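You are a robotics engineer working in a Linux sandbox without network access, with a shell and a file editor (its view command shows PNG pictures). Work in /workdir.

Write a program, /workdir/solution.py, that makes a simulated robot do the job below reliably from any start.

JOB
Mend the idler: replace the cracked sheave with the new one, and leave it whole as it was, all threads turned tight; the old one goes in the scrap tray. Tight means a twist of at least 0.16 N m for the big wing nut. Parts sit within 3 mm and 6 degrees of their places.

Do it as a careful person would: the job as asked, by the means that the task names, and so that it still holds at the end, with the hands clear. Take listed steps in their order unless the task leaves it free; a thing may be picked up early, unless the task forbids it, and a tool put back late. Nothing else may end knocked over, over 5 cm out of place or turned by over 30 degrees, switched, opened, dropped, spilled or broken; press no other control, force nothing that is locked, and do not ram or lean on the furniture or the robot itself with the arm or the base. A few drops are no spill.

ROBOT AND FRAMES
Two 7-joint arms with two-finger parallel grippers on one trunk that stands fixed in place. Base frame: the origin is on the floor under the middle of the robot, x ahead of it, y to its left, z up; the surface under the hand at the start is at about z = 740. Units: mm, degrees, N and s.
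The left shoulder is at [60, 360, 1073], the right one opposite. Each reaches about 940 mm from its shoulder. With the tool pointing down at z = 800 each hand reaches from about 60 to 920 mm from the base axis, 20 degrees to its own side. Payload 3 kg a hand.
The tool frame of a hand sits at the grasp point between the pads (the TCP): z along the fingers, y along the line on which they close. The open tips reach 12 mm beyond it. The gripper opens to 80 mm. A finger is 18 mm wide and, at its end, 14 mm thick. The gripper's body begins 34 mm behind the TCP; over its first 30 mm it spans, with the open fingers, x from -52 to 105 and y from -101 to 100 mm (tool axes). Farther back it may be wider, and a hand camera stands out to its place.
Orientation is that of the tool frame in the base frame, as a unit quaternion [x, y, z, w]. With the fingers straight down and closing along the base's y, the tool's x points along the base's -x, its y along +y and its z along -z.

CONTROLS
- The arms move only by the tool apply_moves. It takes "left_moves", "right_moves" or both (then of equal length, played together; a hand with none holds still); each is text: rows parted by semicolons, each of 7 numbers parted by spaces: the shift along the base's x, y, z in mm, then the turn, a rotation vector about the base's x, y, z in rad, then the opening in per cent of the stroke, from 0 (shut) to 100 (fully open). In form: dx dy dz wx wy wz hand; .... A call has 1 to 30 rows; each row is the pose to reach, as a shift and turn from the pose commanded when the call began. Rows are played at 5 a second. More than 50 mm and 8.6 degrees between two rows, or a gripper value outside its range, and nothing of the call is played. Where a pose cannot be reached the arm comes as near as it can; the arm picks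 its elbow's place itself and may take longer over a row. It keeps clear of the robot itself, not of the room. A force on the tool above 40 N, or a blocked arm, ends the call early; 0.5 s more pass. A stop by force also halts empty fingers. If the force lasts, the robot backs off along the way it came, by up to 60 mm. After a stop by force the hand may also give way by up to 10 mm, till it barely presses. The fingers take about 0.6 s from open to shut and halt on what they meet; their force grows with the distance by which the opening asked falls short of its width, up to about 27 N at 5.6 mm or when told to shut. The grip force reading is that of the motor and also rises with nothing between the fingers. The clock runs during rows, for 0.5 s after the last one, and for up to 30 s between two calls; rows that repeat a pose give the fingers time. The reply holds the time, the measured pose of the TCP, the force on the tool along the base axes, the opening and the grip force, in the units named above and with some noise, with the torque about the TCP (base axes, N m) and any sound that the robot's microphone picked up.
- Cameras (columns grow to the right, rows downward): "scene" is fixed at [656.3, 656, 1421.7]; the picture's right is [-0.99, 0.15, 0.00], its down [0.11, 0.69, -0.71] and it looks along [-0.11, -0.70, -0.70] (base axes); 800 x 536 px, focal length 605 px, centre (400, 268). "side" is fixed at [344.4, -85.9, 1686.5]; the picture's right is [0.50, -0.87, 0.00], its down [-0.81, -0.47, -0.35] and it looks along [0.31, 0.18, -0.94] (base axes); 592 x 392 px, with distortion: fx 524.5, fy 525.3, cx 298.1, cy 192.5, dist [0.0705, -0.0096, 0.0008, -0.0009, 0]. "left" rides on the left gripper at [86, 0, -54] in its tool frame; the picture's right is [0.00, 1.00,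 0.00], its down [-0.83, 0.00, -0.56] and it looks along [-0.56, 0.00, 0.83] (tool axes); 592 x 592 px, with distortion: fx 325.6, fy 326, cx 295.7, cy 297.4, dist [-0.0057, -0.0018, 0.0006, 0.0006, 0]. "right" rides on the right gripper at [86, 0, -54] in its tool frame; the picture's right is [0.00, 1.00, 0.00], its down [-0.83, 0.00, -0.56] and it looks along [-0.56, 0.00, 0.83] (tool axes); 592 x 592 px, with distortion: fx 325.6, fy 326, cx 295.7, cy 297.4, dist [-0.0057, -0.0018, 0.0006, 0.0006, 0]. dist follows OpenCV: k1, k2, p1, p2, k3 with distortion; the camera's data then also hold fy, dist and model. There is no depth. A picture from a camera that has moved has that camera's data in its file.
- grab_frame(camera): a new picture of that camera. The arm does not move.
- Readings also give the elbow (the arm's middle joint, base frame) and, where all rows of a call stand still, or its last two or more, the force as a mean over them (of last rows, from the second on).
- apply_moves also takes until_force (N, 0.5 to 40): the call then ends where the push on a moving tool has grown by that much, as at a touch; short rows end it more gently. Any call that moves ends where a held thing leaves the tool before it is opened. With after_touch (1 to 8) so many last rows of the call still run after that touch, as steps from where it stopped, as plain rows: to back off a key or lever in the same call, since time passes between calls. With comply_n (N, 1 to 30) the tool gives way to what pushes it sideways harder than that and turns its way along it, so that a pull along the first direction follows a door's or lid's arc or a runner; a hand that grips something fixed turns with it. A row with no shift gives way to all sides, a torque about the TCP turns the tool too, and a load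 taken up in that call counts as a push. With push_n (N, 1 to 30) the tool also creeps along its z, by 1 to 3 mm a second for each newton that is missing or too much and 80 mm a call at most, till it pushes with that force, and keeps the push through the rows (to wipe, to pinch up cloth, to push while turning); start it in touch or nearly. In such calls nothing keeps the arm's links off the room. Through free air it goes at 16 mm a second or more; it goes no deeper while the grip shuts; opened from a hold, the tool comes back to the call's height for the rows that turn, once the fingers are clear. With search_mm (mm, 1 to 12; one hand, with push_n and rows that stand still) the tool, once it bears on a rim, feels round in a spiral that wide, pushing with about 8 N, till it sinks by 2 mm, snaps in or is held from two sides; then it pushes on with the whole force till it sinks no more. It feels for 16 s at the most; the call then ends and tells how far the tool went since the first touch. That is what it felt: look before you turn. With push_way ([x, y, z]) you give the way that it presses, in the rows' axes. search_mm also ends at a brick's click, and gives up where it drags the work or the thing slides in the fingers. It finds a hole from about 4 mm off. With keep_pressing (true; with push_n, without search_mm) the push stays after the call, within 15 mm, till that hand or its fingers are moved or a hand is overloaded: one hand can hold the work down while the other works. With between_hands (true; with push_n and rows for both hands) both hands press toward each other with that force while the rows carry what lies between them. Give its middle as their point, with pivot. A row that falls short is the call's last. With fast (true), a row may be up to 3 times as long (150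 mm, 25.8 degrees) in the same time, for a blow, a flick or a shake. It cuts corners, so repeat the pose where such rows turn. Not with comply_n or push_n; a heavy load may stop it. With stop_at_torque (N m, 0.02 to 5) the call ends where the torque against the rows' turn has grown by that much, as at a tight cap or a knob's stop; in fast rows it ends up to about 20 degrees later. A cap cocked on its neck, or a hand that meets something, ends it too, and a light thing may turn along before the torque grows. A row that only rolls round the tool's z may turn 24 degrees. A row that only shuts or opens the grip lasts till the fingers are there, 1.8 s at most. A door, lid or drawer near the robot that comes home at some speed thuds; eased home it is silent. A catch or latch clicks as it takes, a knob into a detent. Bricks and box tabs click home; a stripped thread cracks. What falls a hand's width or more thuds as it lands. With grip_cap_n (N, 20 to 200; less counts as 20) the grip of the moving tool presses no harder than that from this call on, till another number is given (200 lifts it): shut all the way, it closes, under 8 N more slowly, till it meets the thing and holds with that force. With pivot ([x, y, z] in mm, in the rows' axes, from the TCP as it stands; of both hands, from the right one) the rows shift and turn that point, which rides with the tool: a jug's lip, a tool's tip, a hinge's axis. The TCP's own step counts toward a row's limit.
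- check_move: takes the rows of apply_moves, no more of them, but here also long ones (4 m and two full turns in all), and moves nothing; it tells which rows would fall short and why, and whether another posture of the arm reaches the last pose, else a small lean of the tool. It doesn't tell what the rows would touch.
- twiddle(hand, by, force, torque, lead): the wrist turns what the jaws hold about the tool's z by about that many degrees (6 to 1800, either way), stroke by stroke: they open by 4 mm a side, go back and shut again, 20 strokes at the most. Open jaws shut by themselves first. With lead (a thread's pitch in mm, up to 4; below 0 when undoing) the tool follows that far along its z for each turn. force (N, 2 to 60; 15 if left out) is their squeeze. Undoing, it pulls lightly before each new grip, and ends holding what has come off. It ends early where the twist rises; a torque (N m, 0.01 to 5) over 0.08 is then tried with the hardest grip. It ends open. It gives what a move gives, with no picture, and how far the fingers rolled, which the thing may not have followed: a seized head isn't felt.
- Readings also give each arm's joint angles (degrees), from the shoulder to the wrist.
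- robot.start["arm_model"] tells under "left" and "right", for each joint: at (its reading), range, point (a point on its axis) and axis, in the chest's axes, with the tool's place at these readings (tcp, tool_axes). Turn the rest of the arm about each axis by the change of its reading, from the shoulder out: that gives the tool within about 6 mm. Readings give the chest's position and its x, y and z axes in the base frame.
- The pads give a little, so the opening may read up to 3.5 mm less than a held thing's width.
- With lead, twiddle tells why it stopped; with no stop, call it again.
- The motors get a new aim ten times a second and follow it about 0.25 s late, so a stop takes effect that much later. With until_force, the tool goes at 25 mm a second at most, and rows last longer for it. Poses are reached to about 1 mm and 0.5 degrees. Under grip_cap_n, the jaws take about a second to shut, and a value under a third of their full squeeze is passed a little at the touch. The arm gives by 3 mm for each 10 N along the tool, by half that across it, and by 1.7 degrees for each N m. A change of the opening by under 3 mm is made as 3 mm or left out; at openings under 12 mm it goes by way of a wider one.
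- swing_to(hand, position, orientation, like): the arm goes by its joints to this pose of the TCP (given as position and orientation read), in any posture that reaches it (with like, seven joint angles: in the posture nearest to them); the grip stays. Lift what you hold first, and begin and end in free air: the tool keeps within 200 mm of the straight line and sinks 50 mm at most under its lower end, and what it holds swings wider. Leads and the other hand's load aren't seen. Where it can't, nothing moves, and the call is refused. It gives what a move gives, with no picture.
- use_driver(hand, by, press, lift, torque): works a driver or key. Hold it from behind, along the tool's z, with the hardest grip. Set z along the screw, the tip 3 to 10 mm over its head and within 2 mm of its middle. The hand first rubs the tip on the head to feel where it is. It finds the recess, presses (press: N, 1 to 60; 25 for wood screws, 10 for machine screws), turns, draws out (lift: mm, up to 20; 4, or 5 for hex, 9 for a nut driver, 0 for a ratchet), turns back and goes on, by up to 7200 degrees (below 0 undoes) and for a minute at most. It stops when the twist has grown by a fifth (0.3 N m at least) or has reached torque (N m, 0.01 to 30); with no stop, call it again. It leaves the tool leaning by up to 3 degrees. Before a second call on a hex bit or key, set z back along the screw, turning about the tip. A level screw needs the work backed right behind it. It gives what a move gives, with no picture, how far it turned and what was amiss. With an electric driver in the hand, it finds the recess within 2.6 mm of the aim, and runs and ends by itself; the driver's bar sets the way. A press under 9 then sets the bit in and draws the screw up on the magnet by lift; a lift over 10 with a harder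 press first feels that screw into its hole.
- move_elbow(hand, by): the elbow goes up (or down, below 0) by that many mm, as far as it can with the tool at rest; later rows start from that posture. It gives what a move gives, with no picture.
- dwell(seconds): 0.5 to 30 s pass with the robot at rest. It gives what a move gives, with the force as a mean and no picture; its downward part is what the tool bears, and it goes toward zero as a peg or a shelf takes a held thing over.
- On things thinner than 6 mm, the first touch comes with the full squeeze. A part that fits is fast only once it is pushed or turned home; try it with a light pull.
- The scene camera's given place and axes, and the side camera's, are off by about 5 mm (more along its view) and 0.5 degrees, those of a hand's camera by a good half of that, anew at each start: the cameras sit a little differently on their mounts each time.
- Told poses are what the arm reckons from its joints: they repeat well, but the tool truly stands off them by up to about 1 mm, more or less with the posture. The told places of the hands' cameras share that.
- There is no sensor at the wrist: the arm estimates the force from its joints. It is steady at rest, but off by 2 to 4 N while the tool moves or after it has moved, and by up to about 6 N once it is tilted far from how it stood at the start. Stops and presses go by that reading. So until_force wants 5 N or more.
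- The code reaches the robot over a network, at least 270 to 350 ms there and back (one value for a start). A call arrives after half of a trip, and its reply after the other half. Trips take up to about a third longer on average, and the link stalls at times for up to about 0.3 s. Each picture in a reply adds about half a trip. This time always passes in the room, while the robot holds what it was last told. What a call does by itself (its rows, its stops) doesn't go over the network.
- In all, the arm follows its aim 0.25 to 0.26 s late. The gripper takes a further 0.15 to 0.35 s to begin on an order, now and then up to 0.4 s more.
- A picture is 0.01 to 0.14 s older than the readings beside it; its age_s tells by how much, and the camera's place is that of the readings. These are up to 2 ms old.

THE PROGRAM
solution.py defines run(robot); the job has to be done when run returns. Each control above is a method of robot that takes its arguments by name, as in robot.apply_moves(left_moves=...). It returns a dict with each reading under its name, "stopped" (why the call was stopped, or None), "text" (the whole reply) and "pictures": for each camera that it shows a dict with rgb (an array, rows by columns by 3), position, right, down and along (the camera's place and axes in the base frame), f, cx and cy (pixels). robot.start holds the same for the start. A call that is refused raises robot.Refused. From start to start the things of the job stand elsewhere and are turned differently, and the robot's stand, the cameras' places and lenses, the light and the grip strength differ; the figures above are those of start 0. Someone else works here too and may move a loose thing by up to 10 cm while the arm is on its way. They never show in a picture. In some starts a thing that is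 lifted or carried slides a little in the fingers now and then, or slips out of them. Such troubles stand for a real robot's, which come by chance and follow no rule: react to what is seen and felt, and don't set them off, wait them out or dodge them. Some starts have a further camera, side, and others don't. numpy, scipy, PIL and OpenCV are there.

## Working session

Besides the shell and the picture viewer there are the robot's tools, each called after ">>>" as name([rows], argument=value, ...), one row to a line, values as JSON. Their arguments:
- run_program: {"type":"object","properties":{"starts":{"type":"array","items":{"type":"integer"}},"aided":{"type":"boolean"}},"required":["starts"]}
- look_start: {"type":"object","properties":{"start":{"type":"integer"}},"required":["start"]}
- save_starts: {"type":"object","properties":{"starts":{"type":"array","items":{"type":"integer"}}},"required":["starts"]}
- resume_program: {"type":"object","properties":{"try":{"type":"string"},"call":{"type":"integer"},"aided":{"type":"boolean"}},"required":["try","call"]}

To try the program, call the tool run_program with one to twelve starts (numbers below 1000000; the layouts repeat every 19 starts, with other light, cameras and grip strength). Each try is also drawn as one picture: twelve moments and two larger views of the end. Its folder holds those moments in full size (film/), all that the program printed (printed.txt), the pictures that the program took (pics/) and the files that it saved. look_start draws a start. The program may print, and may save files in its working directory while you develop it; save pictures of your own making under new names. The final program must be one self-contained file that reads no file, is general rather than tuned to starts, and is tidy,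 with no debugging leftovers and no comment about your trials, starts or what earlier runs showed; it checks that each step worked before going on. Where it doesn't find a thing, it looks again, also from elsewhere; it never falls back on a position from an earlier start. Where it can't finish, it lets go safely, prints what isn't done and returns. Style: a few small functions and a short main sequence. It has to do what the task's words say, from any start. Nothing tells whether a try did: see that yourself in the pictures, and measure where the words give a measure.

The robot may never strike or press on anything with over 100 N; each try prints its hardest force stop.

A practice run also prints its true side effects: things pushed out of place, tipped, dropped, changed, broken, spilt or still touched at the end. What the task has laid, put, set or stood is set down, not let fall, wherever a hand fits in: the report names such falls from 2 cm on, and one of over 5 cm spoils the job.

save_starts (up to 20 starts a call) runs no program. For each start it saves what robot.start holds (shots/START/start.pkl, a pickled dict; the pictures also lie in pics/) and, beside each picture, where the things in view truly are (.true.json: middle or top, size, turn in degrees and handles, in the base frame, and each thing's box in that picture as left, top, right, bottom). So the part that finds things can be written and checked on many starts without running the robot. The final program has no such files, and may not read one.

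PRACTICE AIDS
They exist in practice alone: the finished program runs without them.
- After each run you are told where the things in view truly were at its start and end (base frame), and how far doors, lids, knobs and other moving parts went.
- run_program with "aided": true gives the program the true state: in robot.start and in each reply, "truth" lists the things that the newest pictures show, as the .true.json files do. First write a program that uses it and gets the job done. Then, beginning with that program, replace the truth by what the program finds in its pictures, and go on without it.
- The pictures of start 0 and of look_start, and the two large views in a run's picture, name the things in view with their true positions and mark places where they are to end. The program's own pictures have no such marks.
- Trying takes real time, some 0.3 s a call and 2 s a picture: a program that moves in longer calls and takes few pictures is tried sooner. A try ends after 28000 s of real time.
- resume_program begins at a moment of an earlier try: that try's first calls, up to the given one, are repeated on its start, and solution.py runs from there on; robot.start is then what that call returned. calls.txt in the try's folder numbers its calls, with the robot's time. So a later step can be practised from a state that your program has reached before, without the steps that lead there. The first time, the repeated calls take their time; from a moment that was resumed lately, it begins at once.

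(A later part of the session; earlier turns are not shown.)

```bash
cd /workdir && cat dev/x8.py && cat dev/p4_task.py
```

```text
# practice only: tumble a part again and again, and stand it up
def tumble(bench, arm):
    part = arm.load; spot = bench.free_spot(part, [arm], 115, (640, 120 * arm.sign))
    for _ in range(30):
        yaw = arm.sign * _rng.uniform(-100, 75)
        if part is NUT: hand = frame(spot + [0, 0, 75], yaw, _rng.uniform(0, 30), _rng.choice([-1, 1]) * _rng.uniform(30, 38))
        elif part is GUARD: hand = frame(spot + [0, 0, 72], yaw, 0, _rng.choice([-1, 1]) * 42)
        else: hand = frame(spot + [0, 0, 58], arm.sign * _rng.uniform(40, 80), _rng.uniform(58, 68))
        if arm.reaches(hand) and abs(apply(hand, (0, 0, 300))[1]) < 400: break
    arm.travel(at_height(hand, 870)); arm.go(hand); arm.load = None
    log('TUMBLE', part.name, show(hand), show(arm.measured))
    arm.go(70, hand, at_height(hand, 880)); bench.poses[part] = part.lying(spot, frame())
    arm.travel(frame((*spot[:2], 900)))

def true_nut(arm):
    r = arm.robot.grab_frame(camera=arm.side); t = [t for t in r['truth'] if t['name'] == 'big wing nut']
    return '%s@%.0f' % (t[0]['tilt'], t[0]['centre'][2] - 740) if t else '?'
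VARIANTS = [(0, 85, 0.5), (0, 92, -1), (-12, 88, -1), (-20, 88, -1), (-20, 75, -1), (-12, 80, -1)]
def trial(bench, arm, lean, target, dz):
    pose = bench.poses[NUT]; out = []
    spin = wrap(heading(-pose[:, 2]))
    if not arm.can_turn_to(spin) : return False
    centre = (*apply(pose, (0, 0, 15))[:2], 740 + 5.5)
    grip = frame(centre, spin, lean) @ frame((3, 0, 5)); grip = at_height(grip, 740 + 12 * np.cos(np.radians(lean)) + 9 * np.sin(np.radians(-lean)) - 0.7)
    if intrusion(grip, 62, bench.obstacles(NUT)) > 0: return False
    arm.travel(grip @ up(45), 62); out.append(true_nut(arm))
    if not close_on(arm, grip, 44): log('VAR', lean, target, dz, 'missed'); arm.release(62); return True
    out.append(true_nut(arm)); lift(bench, arm, NUT, inv(arm.pose) @ pose); out.append(true_nut(arm))
    place = bench.free_spot(NUT, [arm], 115, (600, 150 * arm.sign)); pitch = 122 + lean - target
    goal = NUT.lying(place, frame(yaw=15 * arm.sign, pitch=pitch) @ frame(-arm.held[:3, 3]) @ arm.held) @ inv(arm.held)
    arm.travel(up(25) @ goal); out.append(true_nut(arm)); gap = arm.lower(up(dz) @ goal); out.append('gap%.1f' % (arm.measured[2, 3] - goal[2, 3])); out.append(true_nut(arm))
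    arm.load = None; arm.go(62, arm.pose); out.append(true_nut(arm)); bench.poses[NUT] = goal @ arm.held; arm.release(62); out.append(true_nut(arm)); arm.straighten()
    log('VAR', lean, target, dz, 'est %.0f' % tilt_of(pose), *out); return True
def cycle(bench):
    global _k
    locate(bench, NUT); arm = bench.busy; tilt = tilt_of(bench.poses[NUT])
    if tilt > 105 and trial(bench, arm, *VARIANTS[_k % len(VARIANTS)]): _k += 1; return True
    pick(bench, arm, NUT)
    if tilt < 45: tumble(bench, arm); return True
    lean = np.degrees(np.arctan2(arm.held[0, 2], arm.held[2, 2])); place = bench.free_spot(NUT, [arm], 115, (600, 150 * arm.sign))
    yaw, pitch = (15, -20) if lean < 0 else (-120, 120 - lean)
    if lean < 0 and lean > -88: pitch = -30
    goal = NUT.lying(place, frame(yaw=yaw * arm.sign, pitch=pitch) @ frame(-arm.held[:3, 3]) @ arm.held) @ inv(arm.held)
    arm.travel(up(25) @ goal); arm.lower(up(10 if pitch == -30 else 2) @ goal); bench.poses[NUT] = goal @ arm.held; arm.release(62); arm.straighten(); return True
def run(robot):
    global _rng, _k
    _rng = np.random.default_rng(int(robot.start['pictures']['left']['rgb'].sum())); _k = int(_rng.integers(6))
    bench = Bench(robot); achieve(bench, 'bearings', get_bearings)
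    for arm in bench.arms: achieve(bench, 'cal', calibrate, arm)
    achieve(bench, 'unscrew', unscrew)
    for k in range(26): achieve(bench, 'cycle', cycle)


# ---------------------------------------------------------------- handling

def easiest(bench, arm, part, hands, opening, liked=0):
    """Of these hand poses, the one that best misses other things, near the yaw that is liked; and its intrusion."""
    points = bench.obstacles(part)
    points = points[norm(points - hands[0][:3, 3], axis=1) < 220]

    def cost(hand):
        stretch = max(arm.distance(apply(hand, (0, 0, 200))) - REACH, 0)
        return max(intrusion(hand, opening, points), -4) + stretch / 5 + abs(wrap(yaw_of(hand) - liked)) / 50

    hands = sorted((hand for hand in hands if arm.can_turn_to(yaw_of(hand))), key=cost)
    hand = next(filter(arm.reaches, hands[:8]), hands[0])
    return hand, intrusion(hand, opening, points)


def grips(part, pose):
    """The hand poses that can hold a part: along its bore, or across it if it lies on its side."""
    if upright(pose):
        spins = {GUARD: (0, 180), NUT: (0, 25, -25, 180, 155, -155)}.get(part, np.arange(0, 360, 10) - yaw_of(pose))
        return [pose @ frame((part.middle[0], 0, part.grip), spin) for spin in spins]
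    spins, lean = heading(pose[:, 2]) + np.array([0, 180]), -20 if tilt_of(pose) < 105 else 0
    if part is NUT:  # by the tips of its wings, with the fingertips down on the table
        centre = (*apply(pose, (0, 0, 15))[:2], part.points(pose)[:, 2].min() + (9 if lean else 6.3))
        return [frame(centre, spin, lean) @ frame((3, 0, 5)) for spin in spins]
    return [frame(apply(pose, part.middle), spin, lean) @ frame((-3, 0, 8)) for spin in spins]


def close_on(arm, grip, width):
    """Come down to a grip from just above it and shut the jaws; whether they found this width."""
    arm.go(grip @ up(24))
    gap = arm.lower(grip, 8)
    arm.go(0)
    return gap < 4 and abs(arm.width - width) < 3


def drag_clear(bench, arm, part):
    """Slide a hemmed-in part into the open under the shut fingertips; one on its edge topples on the way."""
    pose, middle, room = bench.poses[part], bench.middle(part), bench.room(part)

    def worth(way):
        return room[cells_of(middle + np.outer(range(10, 101, 10), way))].mean() + 20 * abs(way @ pose[:3, 2])

    shift = 60 * max((frame(yaw=yaw)[:3, 0] for yaw in range(0, 360, 10)), key=worth)
    if bench.in_tray(part):
        shift = (bench.middle(TRAY) - middle) * (1, 1, 0)
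    spins = [spin for spin in range(0, 360, 10) if part is not NUT or abs(wrap(spin, 180)) > 45]
    top = part.points(pose)[:, 2].max()
    hands = [frame((*middle[:2], top + 12), yaw_of(pose) + spin) for spin in spins]
    hand, depth = easiest(bench, arm, part, hands, 0)
    log('drag', part.name, show(hand), 'intrusion %.1f' % depth, 'shift', shift)  #DBG
    arm.go(0)
    arm.travel(up(15) @ hand)
    arm.lower(at_height(hand, middle[2] + 10), 5)
    arm.go(frame(shift) @ arm.pose, pace=5, push_n=5)
    arm.go(at_height(arm.pose, CLEAR))
    bench.poses[part] = frame(shift) @ pose


def pick(bench, arm, part, liked=0):
    """Grip a located part and lift it clear."""
    pose, fitted = bench.poses[part], part in bench.stack
    width = 44 if part is NUT and not upright(pose) else part.width
    if not upright(pose):
        liked = heading(-pose[:, 2])
    grip, depth = easiest(bench, arm, part, grips(part, pose), width + 18, liked)
    log('grip', part.name, show(grip), 'intrusion %.1f' % depth)  #DBG
    if not fitted and (depth > 1 or bench.missed is part or part is GUARD and not upright(pose)):
        bench.missed = None
        drag_clear(bench, arm, part)
        raise Setback('the %s had to be drawn clear first' % part.name)
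    arm.travel(grip @ up(45), width + 18)
    view, middle = bench.look(arm), bench.middle(part)
    score, seen = fit([view], part.edges, pose, (2, 2, 0, 0, 0, 3) if upright(pose) else (1,) * 6)
    log('pick', part.name, '%.2f' % score, show(seen), truth_of(part, seen))  #DBG
    if score < AS_EXPECTED:
        raise Setback('the %s is not where it was' % part.name)
    shift = frame(view.level_with(apply(seen, part.middle), middle[2]) - middle)
    if not close_on(arm, shift @ grip, width):
        bench.missed = part
        raise Setback('the jaws missed the %s' % part.name)
    lift(bench, arm, part, inv(arm.pose) @ shift @ pose)


def lift(bench, arm, part, held):
    arm.load, arm.held = part, held
    bench.fallen.discard(part)
    arm.go(at_height(arm.pose, CLEAR), pace=12 if part in bench.stack else 20)
    bench.stack = [other for other in bench.stack if other is not part]


def set_down(bench, arm, place, yaws):
    """Stand the carried part on a place, as nearly upright as the hand can lean, and let go."""
    part, opening = arm.load, arm.width + 18
    lean = wrap(np.degrees(np.arctan2(arm.held[0, 2], arm.held[2, 2])), 360 if part is NUT else 180)
    if part is NUT and not -88 < lean < 50:
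        lean -= np.sign(lean) * 85
    pitch = np.clip(-lean, -20, 45)
    hands = [part.lying(place, frame(yaw=yaw, pitch=pitch) @ frame(-arm.held[:3, 3]) @ arm.held) @ inv(arm.held)
             for yaw in yaws]
    goal, depth = easiest(bench, arm, part, hands, opening, yaws[0])
    log('set down', part.name, show(goal), 'intrusion %.1f' % depth)  #DBG
    arm.travel(up(25) @ goal)
    if arm.lower(up(-3 if upright(goal @ arm.held) else 0.5) @ goal) > 17:
        raise Setback('something lies where the %s was to go' % part.name)
    bench.poses[part] = goal @ arm.held
    arm.release(opening)


def park(bench, arm, yaws=(0, 40, -40), arms=()):
    """Set the carried part down on the bare table, within reach of this arm or of all the arms given."""
    part, arms = arm.load, arms or [arm]
    if upright(arm.held):
        set_down(bench, arm, bench.free_spot(part, arms, 75, bench.middle(FOOT)), yaws)
        return
    backward = part is NUT and arm.held[0, 2] > 0  # then it is turned about, to be gripped from its other side
    yaws = arm.sign * np.array([-120, -105, -135] if backward else [30, 0, 60])
    set_down(bench, arm, bench.free_spot(part, arms, 115, (600, 150 * arm.sign)), yaws)
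    arm.straighten()


def insert(bench, arm):
    """Bring the carried part down the stud and let go."""
    part = arm.load
    if part.period:
        yaw = arm.sweep[1] if part is NUT else wrap(yaw_of(bench.poses[FOOT]) - yaw_of(arm.held))
    else:
        hands = [frame(bench.stud, yaw) @ up(part.seat + part.grip) for yaw in range(-90, 91, 10)]
        yaw = yaw_of(easiest(bench, arm, part, hands, part.width + 18)[0])
    if not arm.can_turn_to(yaw):
        park(bench, arm, [np.clip(yaw, *arm.sweep)])
        return
    view = bench.look_at(arm, bench.stud, yaw)
    place_idler(bench, [view])
    for again in (False, True):
        check_load(arm, arm.look() if again else view)
        spin = yaw_of(bench.poses[FOOT]) if part is GUARD else yaw + yaw_of(arm.held)
        axis = frame(bench.stud, spin) @ inv(arm.held)
        arm.go(up(82) @ axis)
    feel_home(arm, axis[2, 3] + (68 if part is NUT else part.seat))
    arm.load, bench.poses[part] = None, arm.pose @ arm.held
    if part is NUT:
        start_thread(arm)
    arm.release(part.width + 18)


def feel_home(arm, home):
    """Lower a part over the stud till the hand is at this height; where it catches, feel round for the way."""
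    for _ in range(4):
        if arm.lower(at_height(arm.pose, home - 2)) < 5:
            return
        arm.go(arm.pose, arm.pose, push_n=8, search_mm=2.5)
    raise Setback('the %s does not go on to the stud' % arm.load.name)


# ---------------------------------------------------------------- the wing nut

PITCH = 1.25
NUT_OPENING = 54
TWIST = 0.4  # N m: well over the 0.16 that counts as tight, and under what turns the loose foot


def screwed(pose, yaw):
    """The hand pose that follows the thread to another yaw."""
    return frame(pose[:3, 3] + [0, 0, PITCH * (yaw - yaw_of(pose)) / 360], yaw)


def regrip(arm, yaw):
    """Let go of the nut, swing to a yaw and grip it again."""
    back = frame(arm.pose[:3, 3], yaw)
    arm.go(NUT_OPENING, back, back, 0, twist=22.5)
    if abs(arm.width - NUT.width) > 3:
        raise Setback('the jaws missed the wing nut')


def thread_holds(arm):
    """Try the gripped nut with a light pull."""
    start, level = arm.pose, arm.measured[2, 3]
    arm.go(up(3.5) @ start, 0, pace=2)
    rise = arm.measured[2, 3] - level
    arm.go(start)
    return rise < 1.8


def grip_nut(bench):
    """Grip the nut where it sits on the stud; returns the arm."""
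    arm, pose = bench.busy, bench.poses[NUT]
    grip = frame((*bench.stud[:2], pose[2, 3] + NUT.grip), arm.swept(yaw_of(pose)))
    arm.travel(grip @ up(40), NUT_OPENING)
    place_idler(bench, [bench.look(arm)])
    if not close_on(arm, frame((*bench.stud[:2], grip[2, 3]), yaw_of(grip)), NUT.width):
        raise Setback('the jaws missed the wing nut')
    return arm


def unscrew(bench):
    locate(bench, NUT)
    if NUT not in bench.stack:
        return True
    arm = grip_nut(bench)
    top = TABLE + 68.5 + NUT.grip
    for _ in range(22):
        goal = screwed(arm.pose, arm.sweep[1])
        arm.go(at_height(goal, min(goal[2, 3], top)), twist=22.5)
        if arm.pose[2, 3] > top - 2.2 and not thread_holds(arm):
            lift(bench, arm, NUT, up(-NUT.grip))
            park(bench, arm)
            return True
        regrip(arm, arm.sweep[0])
    raise Setback('the wing nut does not come off')


def start_thread(arm):
    """Turn the nut, pressing lightly, until the thread has caught it."""
    for _ in range(4):
        arm.go(up(-0.9) @ screwed(arm.pose, arm.sweep[0]), twist=22.5)
        arm.go(up(0.9) @ arm.pose)
        if thread_holds(arm):
            return
        regrip(arm, arm.sweep[1])


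def twist_borne(arm):
    """Let go of the nut and tell what twist it bore: the reading's error stays the same while the arm rests."""
    loaded = arm.torque
    arm.go(30, 30)
    log('TWIST', loaded, arm.torque)  #DBG
    return loaded - arm.torque


def twist_home(arm, lowest):
    """Turn the gripped nut slowly until it resists, then by small steps until it bears the twist."""
    end, steps = arm.sweep[0], 0
    while arm.pose[2, 3] > lowest:
        yaw = yaw_of(arm.pose)
        if yaw < end + 2:
            regrip(arm, yaw + 180)
        elif steps:
            arm.go(0, screwed(arm.pose, yaw - 2), 0, 0)
            steps = 6 if arm.torque > 0.12 else steps - 1
            if arm.torque > TWIST - 0.1 and twist_borne(arm) > TWIST:
                return
        elif not arm.go(screwed(arm.pose, end), twist=2, stop_at_torque=0.3):
            steps = 6
    raise Setback('the wing nut does not tighten')


def tighten(bench):
    """Run the nut down by quick strokes, twist it home and see that it is seated."""
    if not put_on(bench, NUT):
        return False
    arm = grip_nut(bench)
    home = TABLE + NUT.seat + NUT.grip
    while arm.pose[2, 3] > home + 2 and arm.go(screwed(arm.pose, arm.sweep[0]), twist=22.5, stop_at_torque=0.45):
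        regrip(arm, arm.sweep[1])
    twist_home(arm, home - 2.5)
    arm.release(NUT_OPENING)
    locate(bench, NUT)
    return seated(bench, NUT)


# ---------------------------------------------------------------- the steps

def seated(bench, part):
    pose = inv(bench.poses[FOOT]) @ bench.poses[part]
    return part in bench.stack and abs(pose[2, 3] - part.seat) < 2.5 and (part is not GUARD or abs(yaw_of(pose)) < 4)


def get_bearings(bench):
    find(bench, TRAY)
    find(bench, FOOT)
    return True


def take_off(bench, part):
    """Get a part off the idler and on to the table."""
    if part not in bench.stack and part not in bench.fallen:
        return True
    locate(bench, part)
    arm = bench.busy
    yaw = arm.swept(yaw_of(bench.poses[FOOT])) if part is GUARD else 0
    pick(bench, arm, part, yaw)
    park(bench, arm, [yaw])
    return True


def scrap(bench):
    """Put the cracked sheave in the tray, by way of the table if no arm reaches both."""
    find(bench, TRAY)
    tray = bench.poses[TRAY]
    locate(bench, OLD, tray[:3, 3])
    if bench.in_tray(OLD) and OLD not in bench.fallen:
        return True
    arm = bench.busy
    pick(bench, arm, OLD)
    if arm.distance(tray[:3, 3]) > REACH + 20 or not upright(arm.held):
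        park(bench, arm, arms=bench.arms)
        return False
    yaw = arm.swept(yaw_of(tray) + 90)
    score, tray = fit([bench.look_at(arm, tray[:3, 3], yaw)], TRAY.edges, tray, (3, 3, 0, 0, 0, 3))
    log('tray', '%.2f' % score)  #DBG
    if score < SURE[TRAY]:
        raise Setback('the scrap tray is not where it was')
    set_down(bench, arm, arm.within_reach(tray @ up(4))[:3, 3], [yaw])
    return False


def put_on(bench, part):
    """Fit a part, by way of the table if it has to be stood up or no arm reaches both it and the stud."""
    locate(bench, part, bench.stud)
    if part not in bench.fallen and (seated(bench, part) or part is NUT and part in bench.stack):
        return True
    arm, foot_yaw = bench.busy, yaw_of(bench.poses[FOOT])
    pick(bench, arm, part, arm.swept(foot_yaw) - foot_yaw + yaw_of(bench.poses[part]) if part is GUARD else 0)
    if arm.distance(bench.stud) > REACH:
        park(bench, arm, arms=bench.arms)
    elif not upright(arm.held):
        park(bench, arm)
    else:
        insert(bench, arm)
    return False


def let_go(bench):
    """Free the working hand: set down what it carries, or note where that fell."""
    arm = bench.busy
    if arm.load:
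        with suppress(Setback):
            arm.go(at_height(arm.pose, CLEAR), 0, pace=12)
    if arm.load and arm.width > 3:
        bench.stack = [other for other in bench.stack if other is not arm.load]
        bench.look(arm)
        park(bench, arm)
        return
    if arm.load:
        bench.poses[arm.load] = arm.load.lying((*arm.pose[:2, 3], TABLE), frame())
        bench.fallen.add(arm.load)
    arm.release(max(arm.width + 18, arm.opening, 40))


def achieve(bench, what, step, *arguments):
    """Repeat a step until it finds its goal reached, freeing the hand after each setback."""
    set_back = False
    for _ in range(25):
        log('==', what)  #DBG
        try:
            if set_back:
                let_go(bench)
                set_back = False
            if step(bench, *arguments):
                return
        except Setback as setback:
            print('%s: %s; trying again' % (what, setback))
            log('SETBACK', setback)  #DBG
            set_back = True
    raise Stuck('it took too many attempts to ' + what)


def stand_back(bench):
    if bench.busy.load or bench.busy.pose[2, 3] < CLEAR - 3:
        let_go(bench)
    bench.busy.withdraw()
    return True


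def run(robot):
    bench = Bench(robot)
    steps = [('find the tray and the idler', get_bearings)]
    steps += [('set up the %s camera' % arm.side, calibrate, arm) for arm in bench.arms]
    steps += [('unscrew the wing nut', unscrew)]
    steps += [('take off the ' + part.name, take_off, part) for part in (NUT, GUARD, SPACER)]
    steps += [('scrap the cracked sheave', scrap)]
    steps += [('fit the ' + part.name, put_on, part) for part in (NEW, SPACER, GUARD, NUT)]
    steps += [('tighten the wing nut', tighten), ('check the scrap tray', scrap), ('stand back', stand_back)]
    try:
        while steps:
            achieve(bench, *steps[0])
            steps.pop(0)
        print('The idler is mended.')
    except (Stuck, robot.Refused) as trouble:
        print('Stopped, as %s. Not done: %s.' % (trouble, ', '.join(step[0] for step in steps)))
        with suppress(Stuck, robot.Refused):
            achieve(bench, 'stand back', stand_back)
```

```bash
cd /workdir && cat dev/p1_vision.py
```

```text
"""Mend the idler: strip the stud, scrap the cracked sheave, rebuild it with the new one.

Lengths are in mm and angles in degrees. A pose is a 4 x 4 matrix. A hand's pose has its origin at
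the TCP, z up the fingers, y along their closing line and x away from the camera.
"""
from contextlib import suppress
from dataclasses import dataclass

import cv2
import numpy as np
from numpy.linalg import inv, norm
from scipy.spatial.transform import Rotation

TABLE = 740.0
CELL = 2.0
GRID = np.stack(np.meshgrid(np.arange(360, 1060, CELL), np.arange(-600, 640, CELL), indexing='ij'), -1)


class Setback(Exception):
    """A step went wrong in a way that another attempt can mend."""


class Stuck(Exception):
    """The job cannot go on."""


# ---------------------------------------------------------------- geometry

def frame(place=(0, 0, 0), yaw=0.0, pitch=0.0, roll=0.0):
    pose = np.eye(4)
    pose[:3, :3] = Rotation.from_euler('ZYX', [yaw, pitch, roll], degrees=True).as_matrix()
    pose[:3, 3] = place
    return pose


def nudge(change):
    """The pose of a shift followed by a rotation vector."""
    pose = frame(change[:3])
    pose[:3, :3] = Rotation.from_rotvec(change[3:], degrees=True).as_matrix()
    return pose


def up(height):
    return frame((0, 0, height))


def apply(pose, points):
    return np.asarray(points) @ pose[:3, :3].T + pose[:3, 3]


def yaw_of(pose):
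    return np.degrees(np.arctan2(-pose[0, 1], pose[1, 1]))


def tilt_of(pose):
    return np.degrees(np.arccos(np.clip(pose[2, 2], -1, 1)))


def upright(pose):
    return tilt_of(pose) < 45


def heading(vector):
    return np.degrees(np.arctan2(vector[1], vector[0]))


def wrap(angle, period=360):
    return (angle + period / 2) % period - period / 2


# ---------------------------------------------------------------- the parts and their edges

def circle(radius, x=0.0):
    angle = np.linspace(0, 2 * np.pi, int(16 + 3 * radius), endpoint=False)
    return np.c_[x + radius * np.cos(angle), radius * np.sin(angle)]


def polygon(corners, step):
    corners = np.array(corners, float)
    return np.vstack([np.linspace(a, b, int(norm(b - a) / step) + 1, endpoint=False)
                      for a, b in zip(corners, np.roll(corners, -1, 0))])


def oblong(back, front, half, step):
    return polygon([(back, -half), (front, -half), (front, half), (back, half)], step)


def rim(outline, height, sense=1, wall=True):
    """Edge elements round a level face: each a point, its tangent and its two faces' normals."""
    after = np.roll(outline, -1, 0)
    along = (after - outline) / norm(after - outline, axis=1)[:, None]
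    zero = np.zeros(len(outline))
    face = np.c_[zero, zero, zero + sense]
    side = np.c_[along[:, 1], -along[:, 0], zero] * wall
    return np.stack([np.c_[(outline + after) / 2, zero + height], np.c_[along, zero], face, side], 1)


def prism(outline, height, bevel=0.0, holes=()):
    """The rims of an upright body and of its holes, and the lines that run up its wall."""
    edges = [rim(outline, height - bevel), rim(outline, bevel, -1)]
    for hole in holes:
        edges += [rim(hole, height - 0.3, 1, False), rim(hole, 0.3, -1, False)]
    side, upward = edges[0][:, 3], edges[0][:, 2]
    for z in np.linspace(0, height, int(height / 2.5) + 3)[1:-1]:
        edges.append(np.stack([np.c_[outline, np.full(len(side), z)], upward, side, np.roll(side, 1, 0)], 1))
    return np.vstack(edges)


def moved(edges, pose):
    result = edges @ pose[:3, :3].T
    result[:, 0] += pose[:3, 3]
    return result


def facing(edges):
    """Which edges show from the origin: sharp ones with a face toward it, smooth ones on the skyline."""
    away = (edges[:, 2:] * edges[:, :1]).sum(2)
    smooth = (edges[:, 2] * edges[:, 3]).sum(1) > 0.9
    return (away.min(1) < 0) & ~(smooth & (away.max(1) < 0))


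@dataclass(eq=False)
class Part:
    """A part's own frame stands on its underside, with z along the bore that takes the stud."""
    name: str
    edges: np.ndarray
    middle: tuple        # the middle of its body
    size: float          # about how wide it looks
    colour: tuple        # log red and log blue against the table's green, and the spread of each
    period: int          # the turn after which it looks the same; 0 if it is round
    rests: tuple = (0,)  # the rolls at which it can lie on a level top
    seat: float = 0.0    # the height of its underside above the table when it is fitted
    grip: float = 0.0    # the TCP's height above its underside when it is held
    width: float = 0.0   # across the jaws

    def points(self, pose):
        return apply(pose, self.edges[:, 0])

    def lying(self, place, attitude):
        """Its pose in an attitude, resting on a level top with its middle over a place."""
        turned = attitude @ frame(np.negative(self.middle))
        return frame(place) @ up(-min(self.points(turned)[:, 2].min(), turned[2, 3])) @ turned

    def settled(self, pose):
        """A measured pose, put flat or at rest on the table if it is within the error of that."""
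        heights = self.points(pose)[:, 2] - TABLE
        if self in (FOOT, TRAY) or upright(pose) and heights.max() < self.edges[:, 0, 2].max() + 3:
            return frame((*pose[:2, 3], TABLE), yaw_of(pose))
        return up(-heights.min()) @ pose if heights.min() < 2.5 else pose

    def attitudes(self, leaning=False):
        """Enough ways of lying, or of leaning on something, to try when looking for it."""
        for pitch, roll in LEANS if leaning else [(0, roll) for roll in self.rests]:
            period = self.period if pitch == roll == 0 else 360 if self.period else 180
            for yaw in np.arange(0, period or 1, 5 if self.size > 30 and not leaning else 12):
                yield frame(yaw=yaw, pitch=pitch, roll=roll)


LEANS = (0, 0), (0, 30), (0, -30), (0, 60), (0, -60), (25, 0), (-25, 0)
GREY = (0.12, 0.15, 0.06, 0.07)
WING = moved(prism(polygon([(9.5, 3.2), (16.3, 5.6), (22.7, 14.9), (19.3, 22.3), (11, 19.7), (7.7, 11)], 2), 3.7),
             frame((0, 1.85, 0), roll=90))
WHEEL = prism(circle(27), 17.6, 0.65, [circle(6.2)])

FOOT = Part('idler', np.vstack([rim(oblong(-52.6, 96.5, 39.7, 3), 17.6), rim(circle(3.1), 76.2, 1, False),
                                rim(circle(2.6, 50), 66.2, 1, False)]), (22, 0, 18), 100, GREY, 360)
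TRAY = Part('scrap tray', rim(oblong(-65, 65, 55, 4), 30), (0, 0, 20), 110, (0.72, 0.05, 0.2, 0.1), 180)
OLD = Part('cracked sheave', WHEEL, (0, 0, 9), 54, (0.31, -0.31, 0.08, 0.07), 0, (0, 90), 24, 21, 53)
NEW = Part('new sheave', WHEEL, (0, 0, 9), 54, GREY, 0, (0, 90), 24, 21, 53)
SPACER = Part('spacer', prism(circle(11), 9.6, 0.3, [circle(6.3)]), (0, 0, 5), 22, GREY, 0, (0, 90), 42, 14, 21.5)
GUARD = Part('cable guard', prism(oblong(-16, 66, 15, 2), 8, 0.35, [circle(6.5), circle(4.6, 50)]),
             (25, 0, 4), 40, (0.28, -0.8, 0.13, 0.2), 360, (0, 90), 52, 13, 29.5)
NUT = Part('wing nut', np.vstack([prism(circle(9), 11.1, 0.7, [circle(4.6)]), WING, moved(WING, frame(yaw=180))]),
           (0, 0, 11), 24, GREY, 180, (0, 122, 90), 60, 14.5, 17.5)


def assembly(parts):
    """The edges of the foot with these parts fitted."""
    return np.vstack([FOOT.edges] + [moved(part.edges, up(part.seat)) for part in parts])


# ---------------------------------------------------------------- pictures

def sample(image, uv):
    return cv2.remap(image, uv.astype(np.float32), None, cv2.INTER_CUBIC, borderMode=cv2.BORDER_REPLICATE)


def blur(image, sigma):
    return cv2.GaussianBlur(image.astype(np.float32), (0, 0), sigma)


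class View:
    """A hand camera's picture, with the camera's corrected pose."""

    def __init__(self, picture, correction, opening):
        self.told = np.eye(4)
        self.told[:3] = np.array([picture[key] for key in ('right', 'down', 'along', 'position')]).T
        self.pose = self.told @ correction
        self.opening = opening
        self.focal, self.centre = np.array([[picture['f'], picture['fy']], [picture['cx'], picture['cy']]])
        self.distortion = picture['dist'][:4]
        self.rgb = picture['rgb']  #DBG
        smooth = blur(picture['rgb'], 0.7) + 6
        self.light = np.log(smooth[..., 1])
        tint = blur(np.log(smooth[..., ::2]) - self.light[..., None], 1.0)
        table = (tint.sum(2) < -0.17) & (tint[..., 0] < 0.05) & (tint[..., 1] > -0.4)
        self.tint = tint - np.median(tint[table] if table.any() else tint.reshape(-1, 2), axis=0)
        root = np.sqrt(smooth)
        self.tone = root / 2 - 0.3 * root.mean(2, keepdims=True)
        down, right = np.gradient(self.tone, axis=(0, 1))
        grain = ((right + 1j * down) ** 2).sum(2)
        grain /= abs(grain) + 0.08 ** 2
        self.grain, self.coarse = (blur(grain.real, sigma) + 1j * blur(grain.imag, sigma) for sigma in (0.6, 1.5))

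    def pixels(self, points):
        """Where points in the camera's frame lie in the picture."""
        xy = points[..., :2] / np.maximum(points[..., 2:], 1)
        r2 = np.minimum((xy ** 2).sum(-1, keepdims=True), 4)
        k1, k2, p1, p2 = self.distortion
        bent = xy * (1 + k1 * r2 + k2 * r2 ** 2 + 2 * (xy @ [[p2], [p1]])) + r2 * np.array([p2, p1])
        return bent * self.focal + self.centre

    def unhidden(self, uv):
        """Which pixels lie in the picture and clear of the hand's own fingers."""
        u, v = uv[..., 0], uv[..., 1]
        between = abs(u - self.centre[0]) < 1.6 * self.opening + 14
        return (abs(uv - self.centre).max(-1) < 290) & ((v < 385) | between & (v < 545))

    def plan(self, image, height):
        """An image laid out on GRID at a height above the table, and which cells the picture shows."""
        uv = self.pixels(apply(inv(self.pose), np.dstack([GRID, np.full(GRID.shape[:2], TABLE + height)])))
        return sample(image.astype(np.float32), uv), self.unhidden(uv) & (uv[..., 1] < 385)

    def outline(self, edges):
        """Of edges in the camera's frame: which are seen, their pixels and their normals there."""
        uv = self.pixels(edges[:, 0])
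        along = self.pixels(edges[:, 0] + 0.1 * edges[:, 1]) - uv
        normal = along[:, ::-1] * [1, -1] / (norm(along, axis=1)[:, None] + 1e-9)
        seen = facing(edges) & self.unhidden(uv)
        return seen, uv[seen], normal[seen]

    def score(self, edges, pose):
        """How much of a model's outline the picture bears out, from 0 to 1."""
        local = moved(edges, inv(self.pose) @ pose)
        _, uv, normal = self.outline(local)
        u, v = np.rint(uv).astype(int).T
        return ((normal @ [1, -1j]) ** 2 @ self.grain[v, u]).real / max(len(uv), 0.8 * facing(local).sum(), 1)

    def slide(self, edges, pose, reach):
        """Slide a model up to `reach` mm in its level: its best rough score, and its pose there."""
        local = moved(edges, inv(self.pose) @ pose)
        local = local[facing(local)]
        local = local[::1 + len(local) // 140]
        seen, uv, normal = self.outline(local)
        if seen.sum() < 10:
            return 0.0, pose
        middle = local[seen, 0].mean(0)
        per_mm = self.pixels(middle + inv(self.pose)[:3, :2].T) - self.pixels(middle)
        steps = np.linspace(-reach, reach, 2 * int(reach * norm(per_mm[0]) / 2.5 + 1) + 1)
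        shifts = np.stack(np.meshgrid(steps, steps), -1).reshape(-1, 2)
        at = np.clip(np.rint(uv[:, None] + shifts @ per_mm).astype(int), 0, len(self.grain) - 1)
        scores = ((normal @ [1, -1j]) ** 2 @ self.coarse[at[..., 1], at[..., 0]]).real
        return scores.max() / max(len(uv), 0.8 * len(local)), frame((*shifts[scores.argmax()], 0)) @ pose

    def trace(self, edges, reach):
        """The picture's edges within `reach` pixels of a model's: which are seen, pixels, normals, weights."""
        seen, uv, normal = self.outline(edges)
        if not seen.any():
            return seen, uv, normal, np.zeros(0)
        steps = np.arange(-reach - 1, reach + 1.01, 0.5)
        ahead, behind = (sample(self.tone, uv[:, None] + (steps + side)[:, None] * normal[:, None])
                         for side in (0.75, -0.75))
        contrast = cv2.blur(norm(ahead - behind, axis=2), (1, 3))
        left, mid, right = contrast[:, :-2], contrast[:, 1:-1], contrast[:, 2:]
        peaks = np.where((mid >= left) & (mid > right), mid, 0)
        best = np.arange(len(uv)), np.argmax(np.sqrt(peaks) * np.exp(-0.5 * (steps[1:-1] / reach) ** 2), 1)
        fine = (right - left)[best] / np.maximum((2 * mid - left - right)[best], 1e-6) / 4
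        offset = steps[1:-1][best[1]] + np.clip(fine, -0.25, 0.25)
        return seen, uv + offset[:, None] * normal, normal, peaks[best] ** 2 / (peaks[best] ** 2 + 0.15 ** 2)

    def sightings(self, part, area):
        """Middles of the patches in an area of GRID that have a part's colour and size, the clearest first."""
        colours = [thing.colour for thing in ((FOOT, OLD, GUARD) if part is FOOT else (part,))]
        like = sum(np.exp(-0.5 * (((self.tint - colour[:2]) / colour[2:]) ** 2).sum(2)) for colour in colours)
        if part is NEW:
            like *= np.clip((self.light - blur(self.light, 30)) / 0.4, 0, 1)
        if part in (NUT, SPACER):
            like = (0.3 + like) * abs(self.grain)
        height = part.middle[2]
        like, shown = self.plan(like, height)
        like, scale = like * (shown & area), part.size / CELL / 3
        response = blur(like, scale) - blur(like, 2.5 * scale)
        peaks = (response == cv2.dilate(response, np.ones((9, 9)))) & (response > 0.03)
        return [np.r_[place, TABLE + height] for place in GRID[peaks][np.argsort(-response[peaks])]]

    def tells_apart(self, part, pose):
        """The two sheaves share a shape: whether the colour at this pose is right for the part."""
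        face = apply(inv(self.pose) @ pose, rim(circle(17), 9)[:, 0])
        blue = np.median(sample(self.tint, self.pixels(face)[None])[..., 1])
        return part not in (OLD, NEW) or (blue < (OLD.colour[1] + NEW.colour[1]) / 2) == (part is OLD)

    def level_with(self, point, z):
        """The point at height z that lies on the same line of sight."""
        eye = self.pose[:3, 3]
        return eye + (point - eye) * (z - eye[2]) / (point[2] - eye[2])


def fit(views, edges, pose, play, camera_play=(0,) * 6, reaches=(6, 4, 2.5, 1.5, 1.5)):
    """Fit a model to the views' edges, given how far its pose and the camera's may be off in each freedom.

    Returns how well it matches and the pose; the views take the camera's correction.
    """
    play = np.r_[play, camera_play]
    free, x = np.flatnonzero(play), np.zeros(12)

    def placed(x):
        return [moved(edges, inv(view.pose @ nudge(x[6:])) @ pose @ nudge(x[:6])) for view in views]

    def misfit(x):
        return np.concatenate([((view.pixels(local[seen, 0]) - uv) * normal).sum(1)
                               for view, local, (seen, uv, normal, _) in zip(views, placed(x), traces)])

    for reach in reaches:
        traces = [view.trace(local, reach) for view, local in zip(views, placed(x))]
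        strength, error = np.concatenate([trace[3] for trace in traces]), misfit(x)
        slope = np.array([misfit(x + 0.01 * np.eye(12)[k]) - error for k in free]).T / 0.01
        step, prior = np.zeros(len(free)), play[free] ** -2.0
        for _ in range(6):
            weighted = slope.T * strength / (reach ** 2 + 9 * (error + slope @ step) ** 2)
            step = -np.linalg.solve(weighted @ slope + np.diag(prior), weighted @ error + prior * x[free])
        x[free] += step
    fit.last = dict(placed=list(zip(views, placed(x))), found=traces)  #DBG
    for view in views:
        view.pose = view.pose @ nudge(x[6:])
    pose = pose @ nudge(x[:6])
    return np.mean([view.score(edges, pose) for view in views]), pose


def ranked(results):
    return sorted(results, key=lambda result: -result[0]) or [(0.0, None)]


def guesses(view, part, edges, point, levels, leaning=False):
    """The ways a part may lie where a patch of its colour was seen, the likeliest first."""
    places = [(*view.level_with(point, point[2] + level)[:2], TABLE + level) for level in levels]
    return ranked(view.slide(edges, part.lying(place, attitude), 8 + part.size / 7)
                  for attitude in part.attitudes(leaning) for place in places)


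def recognise(views, part, edges, points, levels, leaning):
    """Scores and poses for a part that two views may show near one of the points, the best first."""
    first, second = views
    lean = 0 if part in (FOOT, TRAY) else 8
    play = (5, 5, 5, lean, lean, 8 if part.period else 0)
    tries = ranked(guess for point in points for guess in guesses(first, part, edges, point, levels, leaning)[:4])
    results = []
    for _, pose in tries[:12]:
        _, pose = fit([first], edges, pose, play, reaches=(10, 6, 4, 2))
        middle = apply(pose, part.middle)
        shifts = [first.level_with(middle, middle[2] + rise) - middle for rise in range(-12, 13, 2)]
        _, pose = ranked(second.slide(edges, frame(shift) @ pose, 1) for shift in shifts)[0]
        results.append(fit(views, edges, pose, play))
        if part is NUT:
            spun = [results[-1][1] @ frame(yaw=spin) for spin in range(0, 180, 3)]
            pose = max(spun, key=lambda pose: sum(view.score(edges, pose) for view in views))
            results.append(fit(views, edges, pose, play, reaches=(2.5, 1.5, 1.5)))
    return ranked(result for result in results if first.tells_apart(part, result[1]))
```

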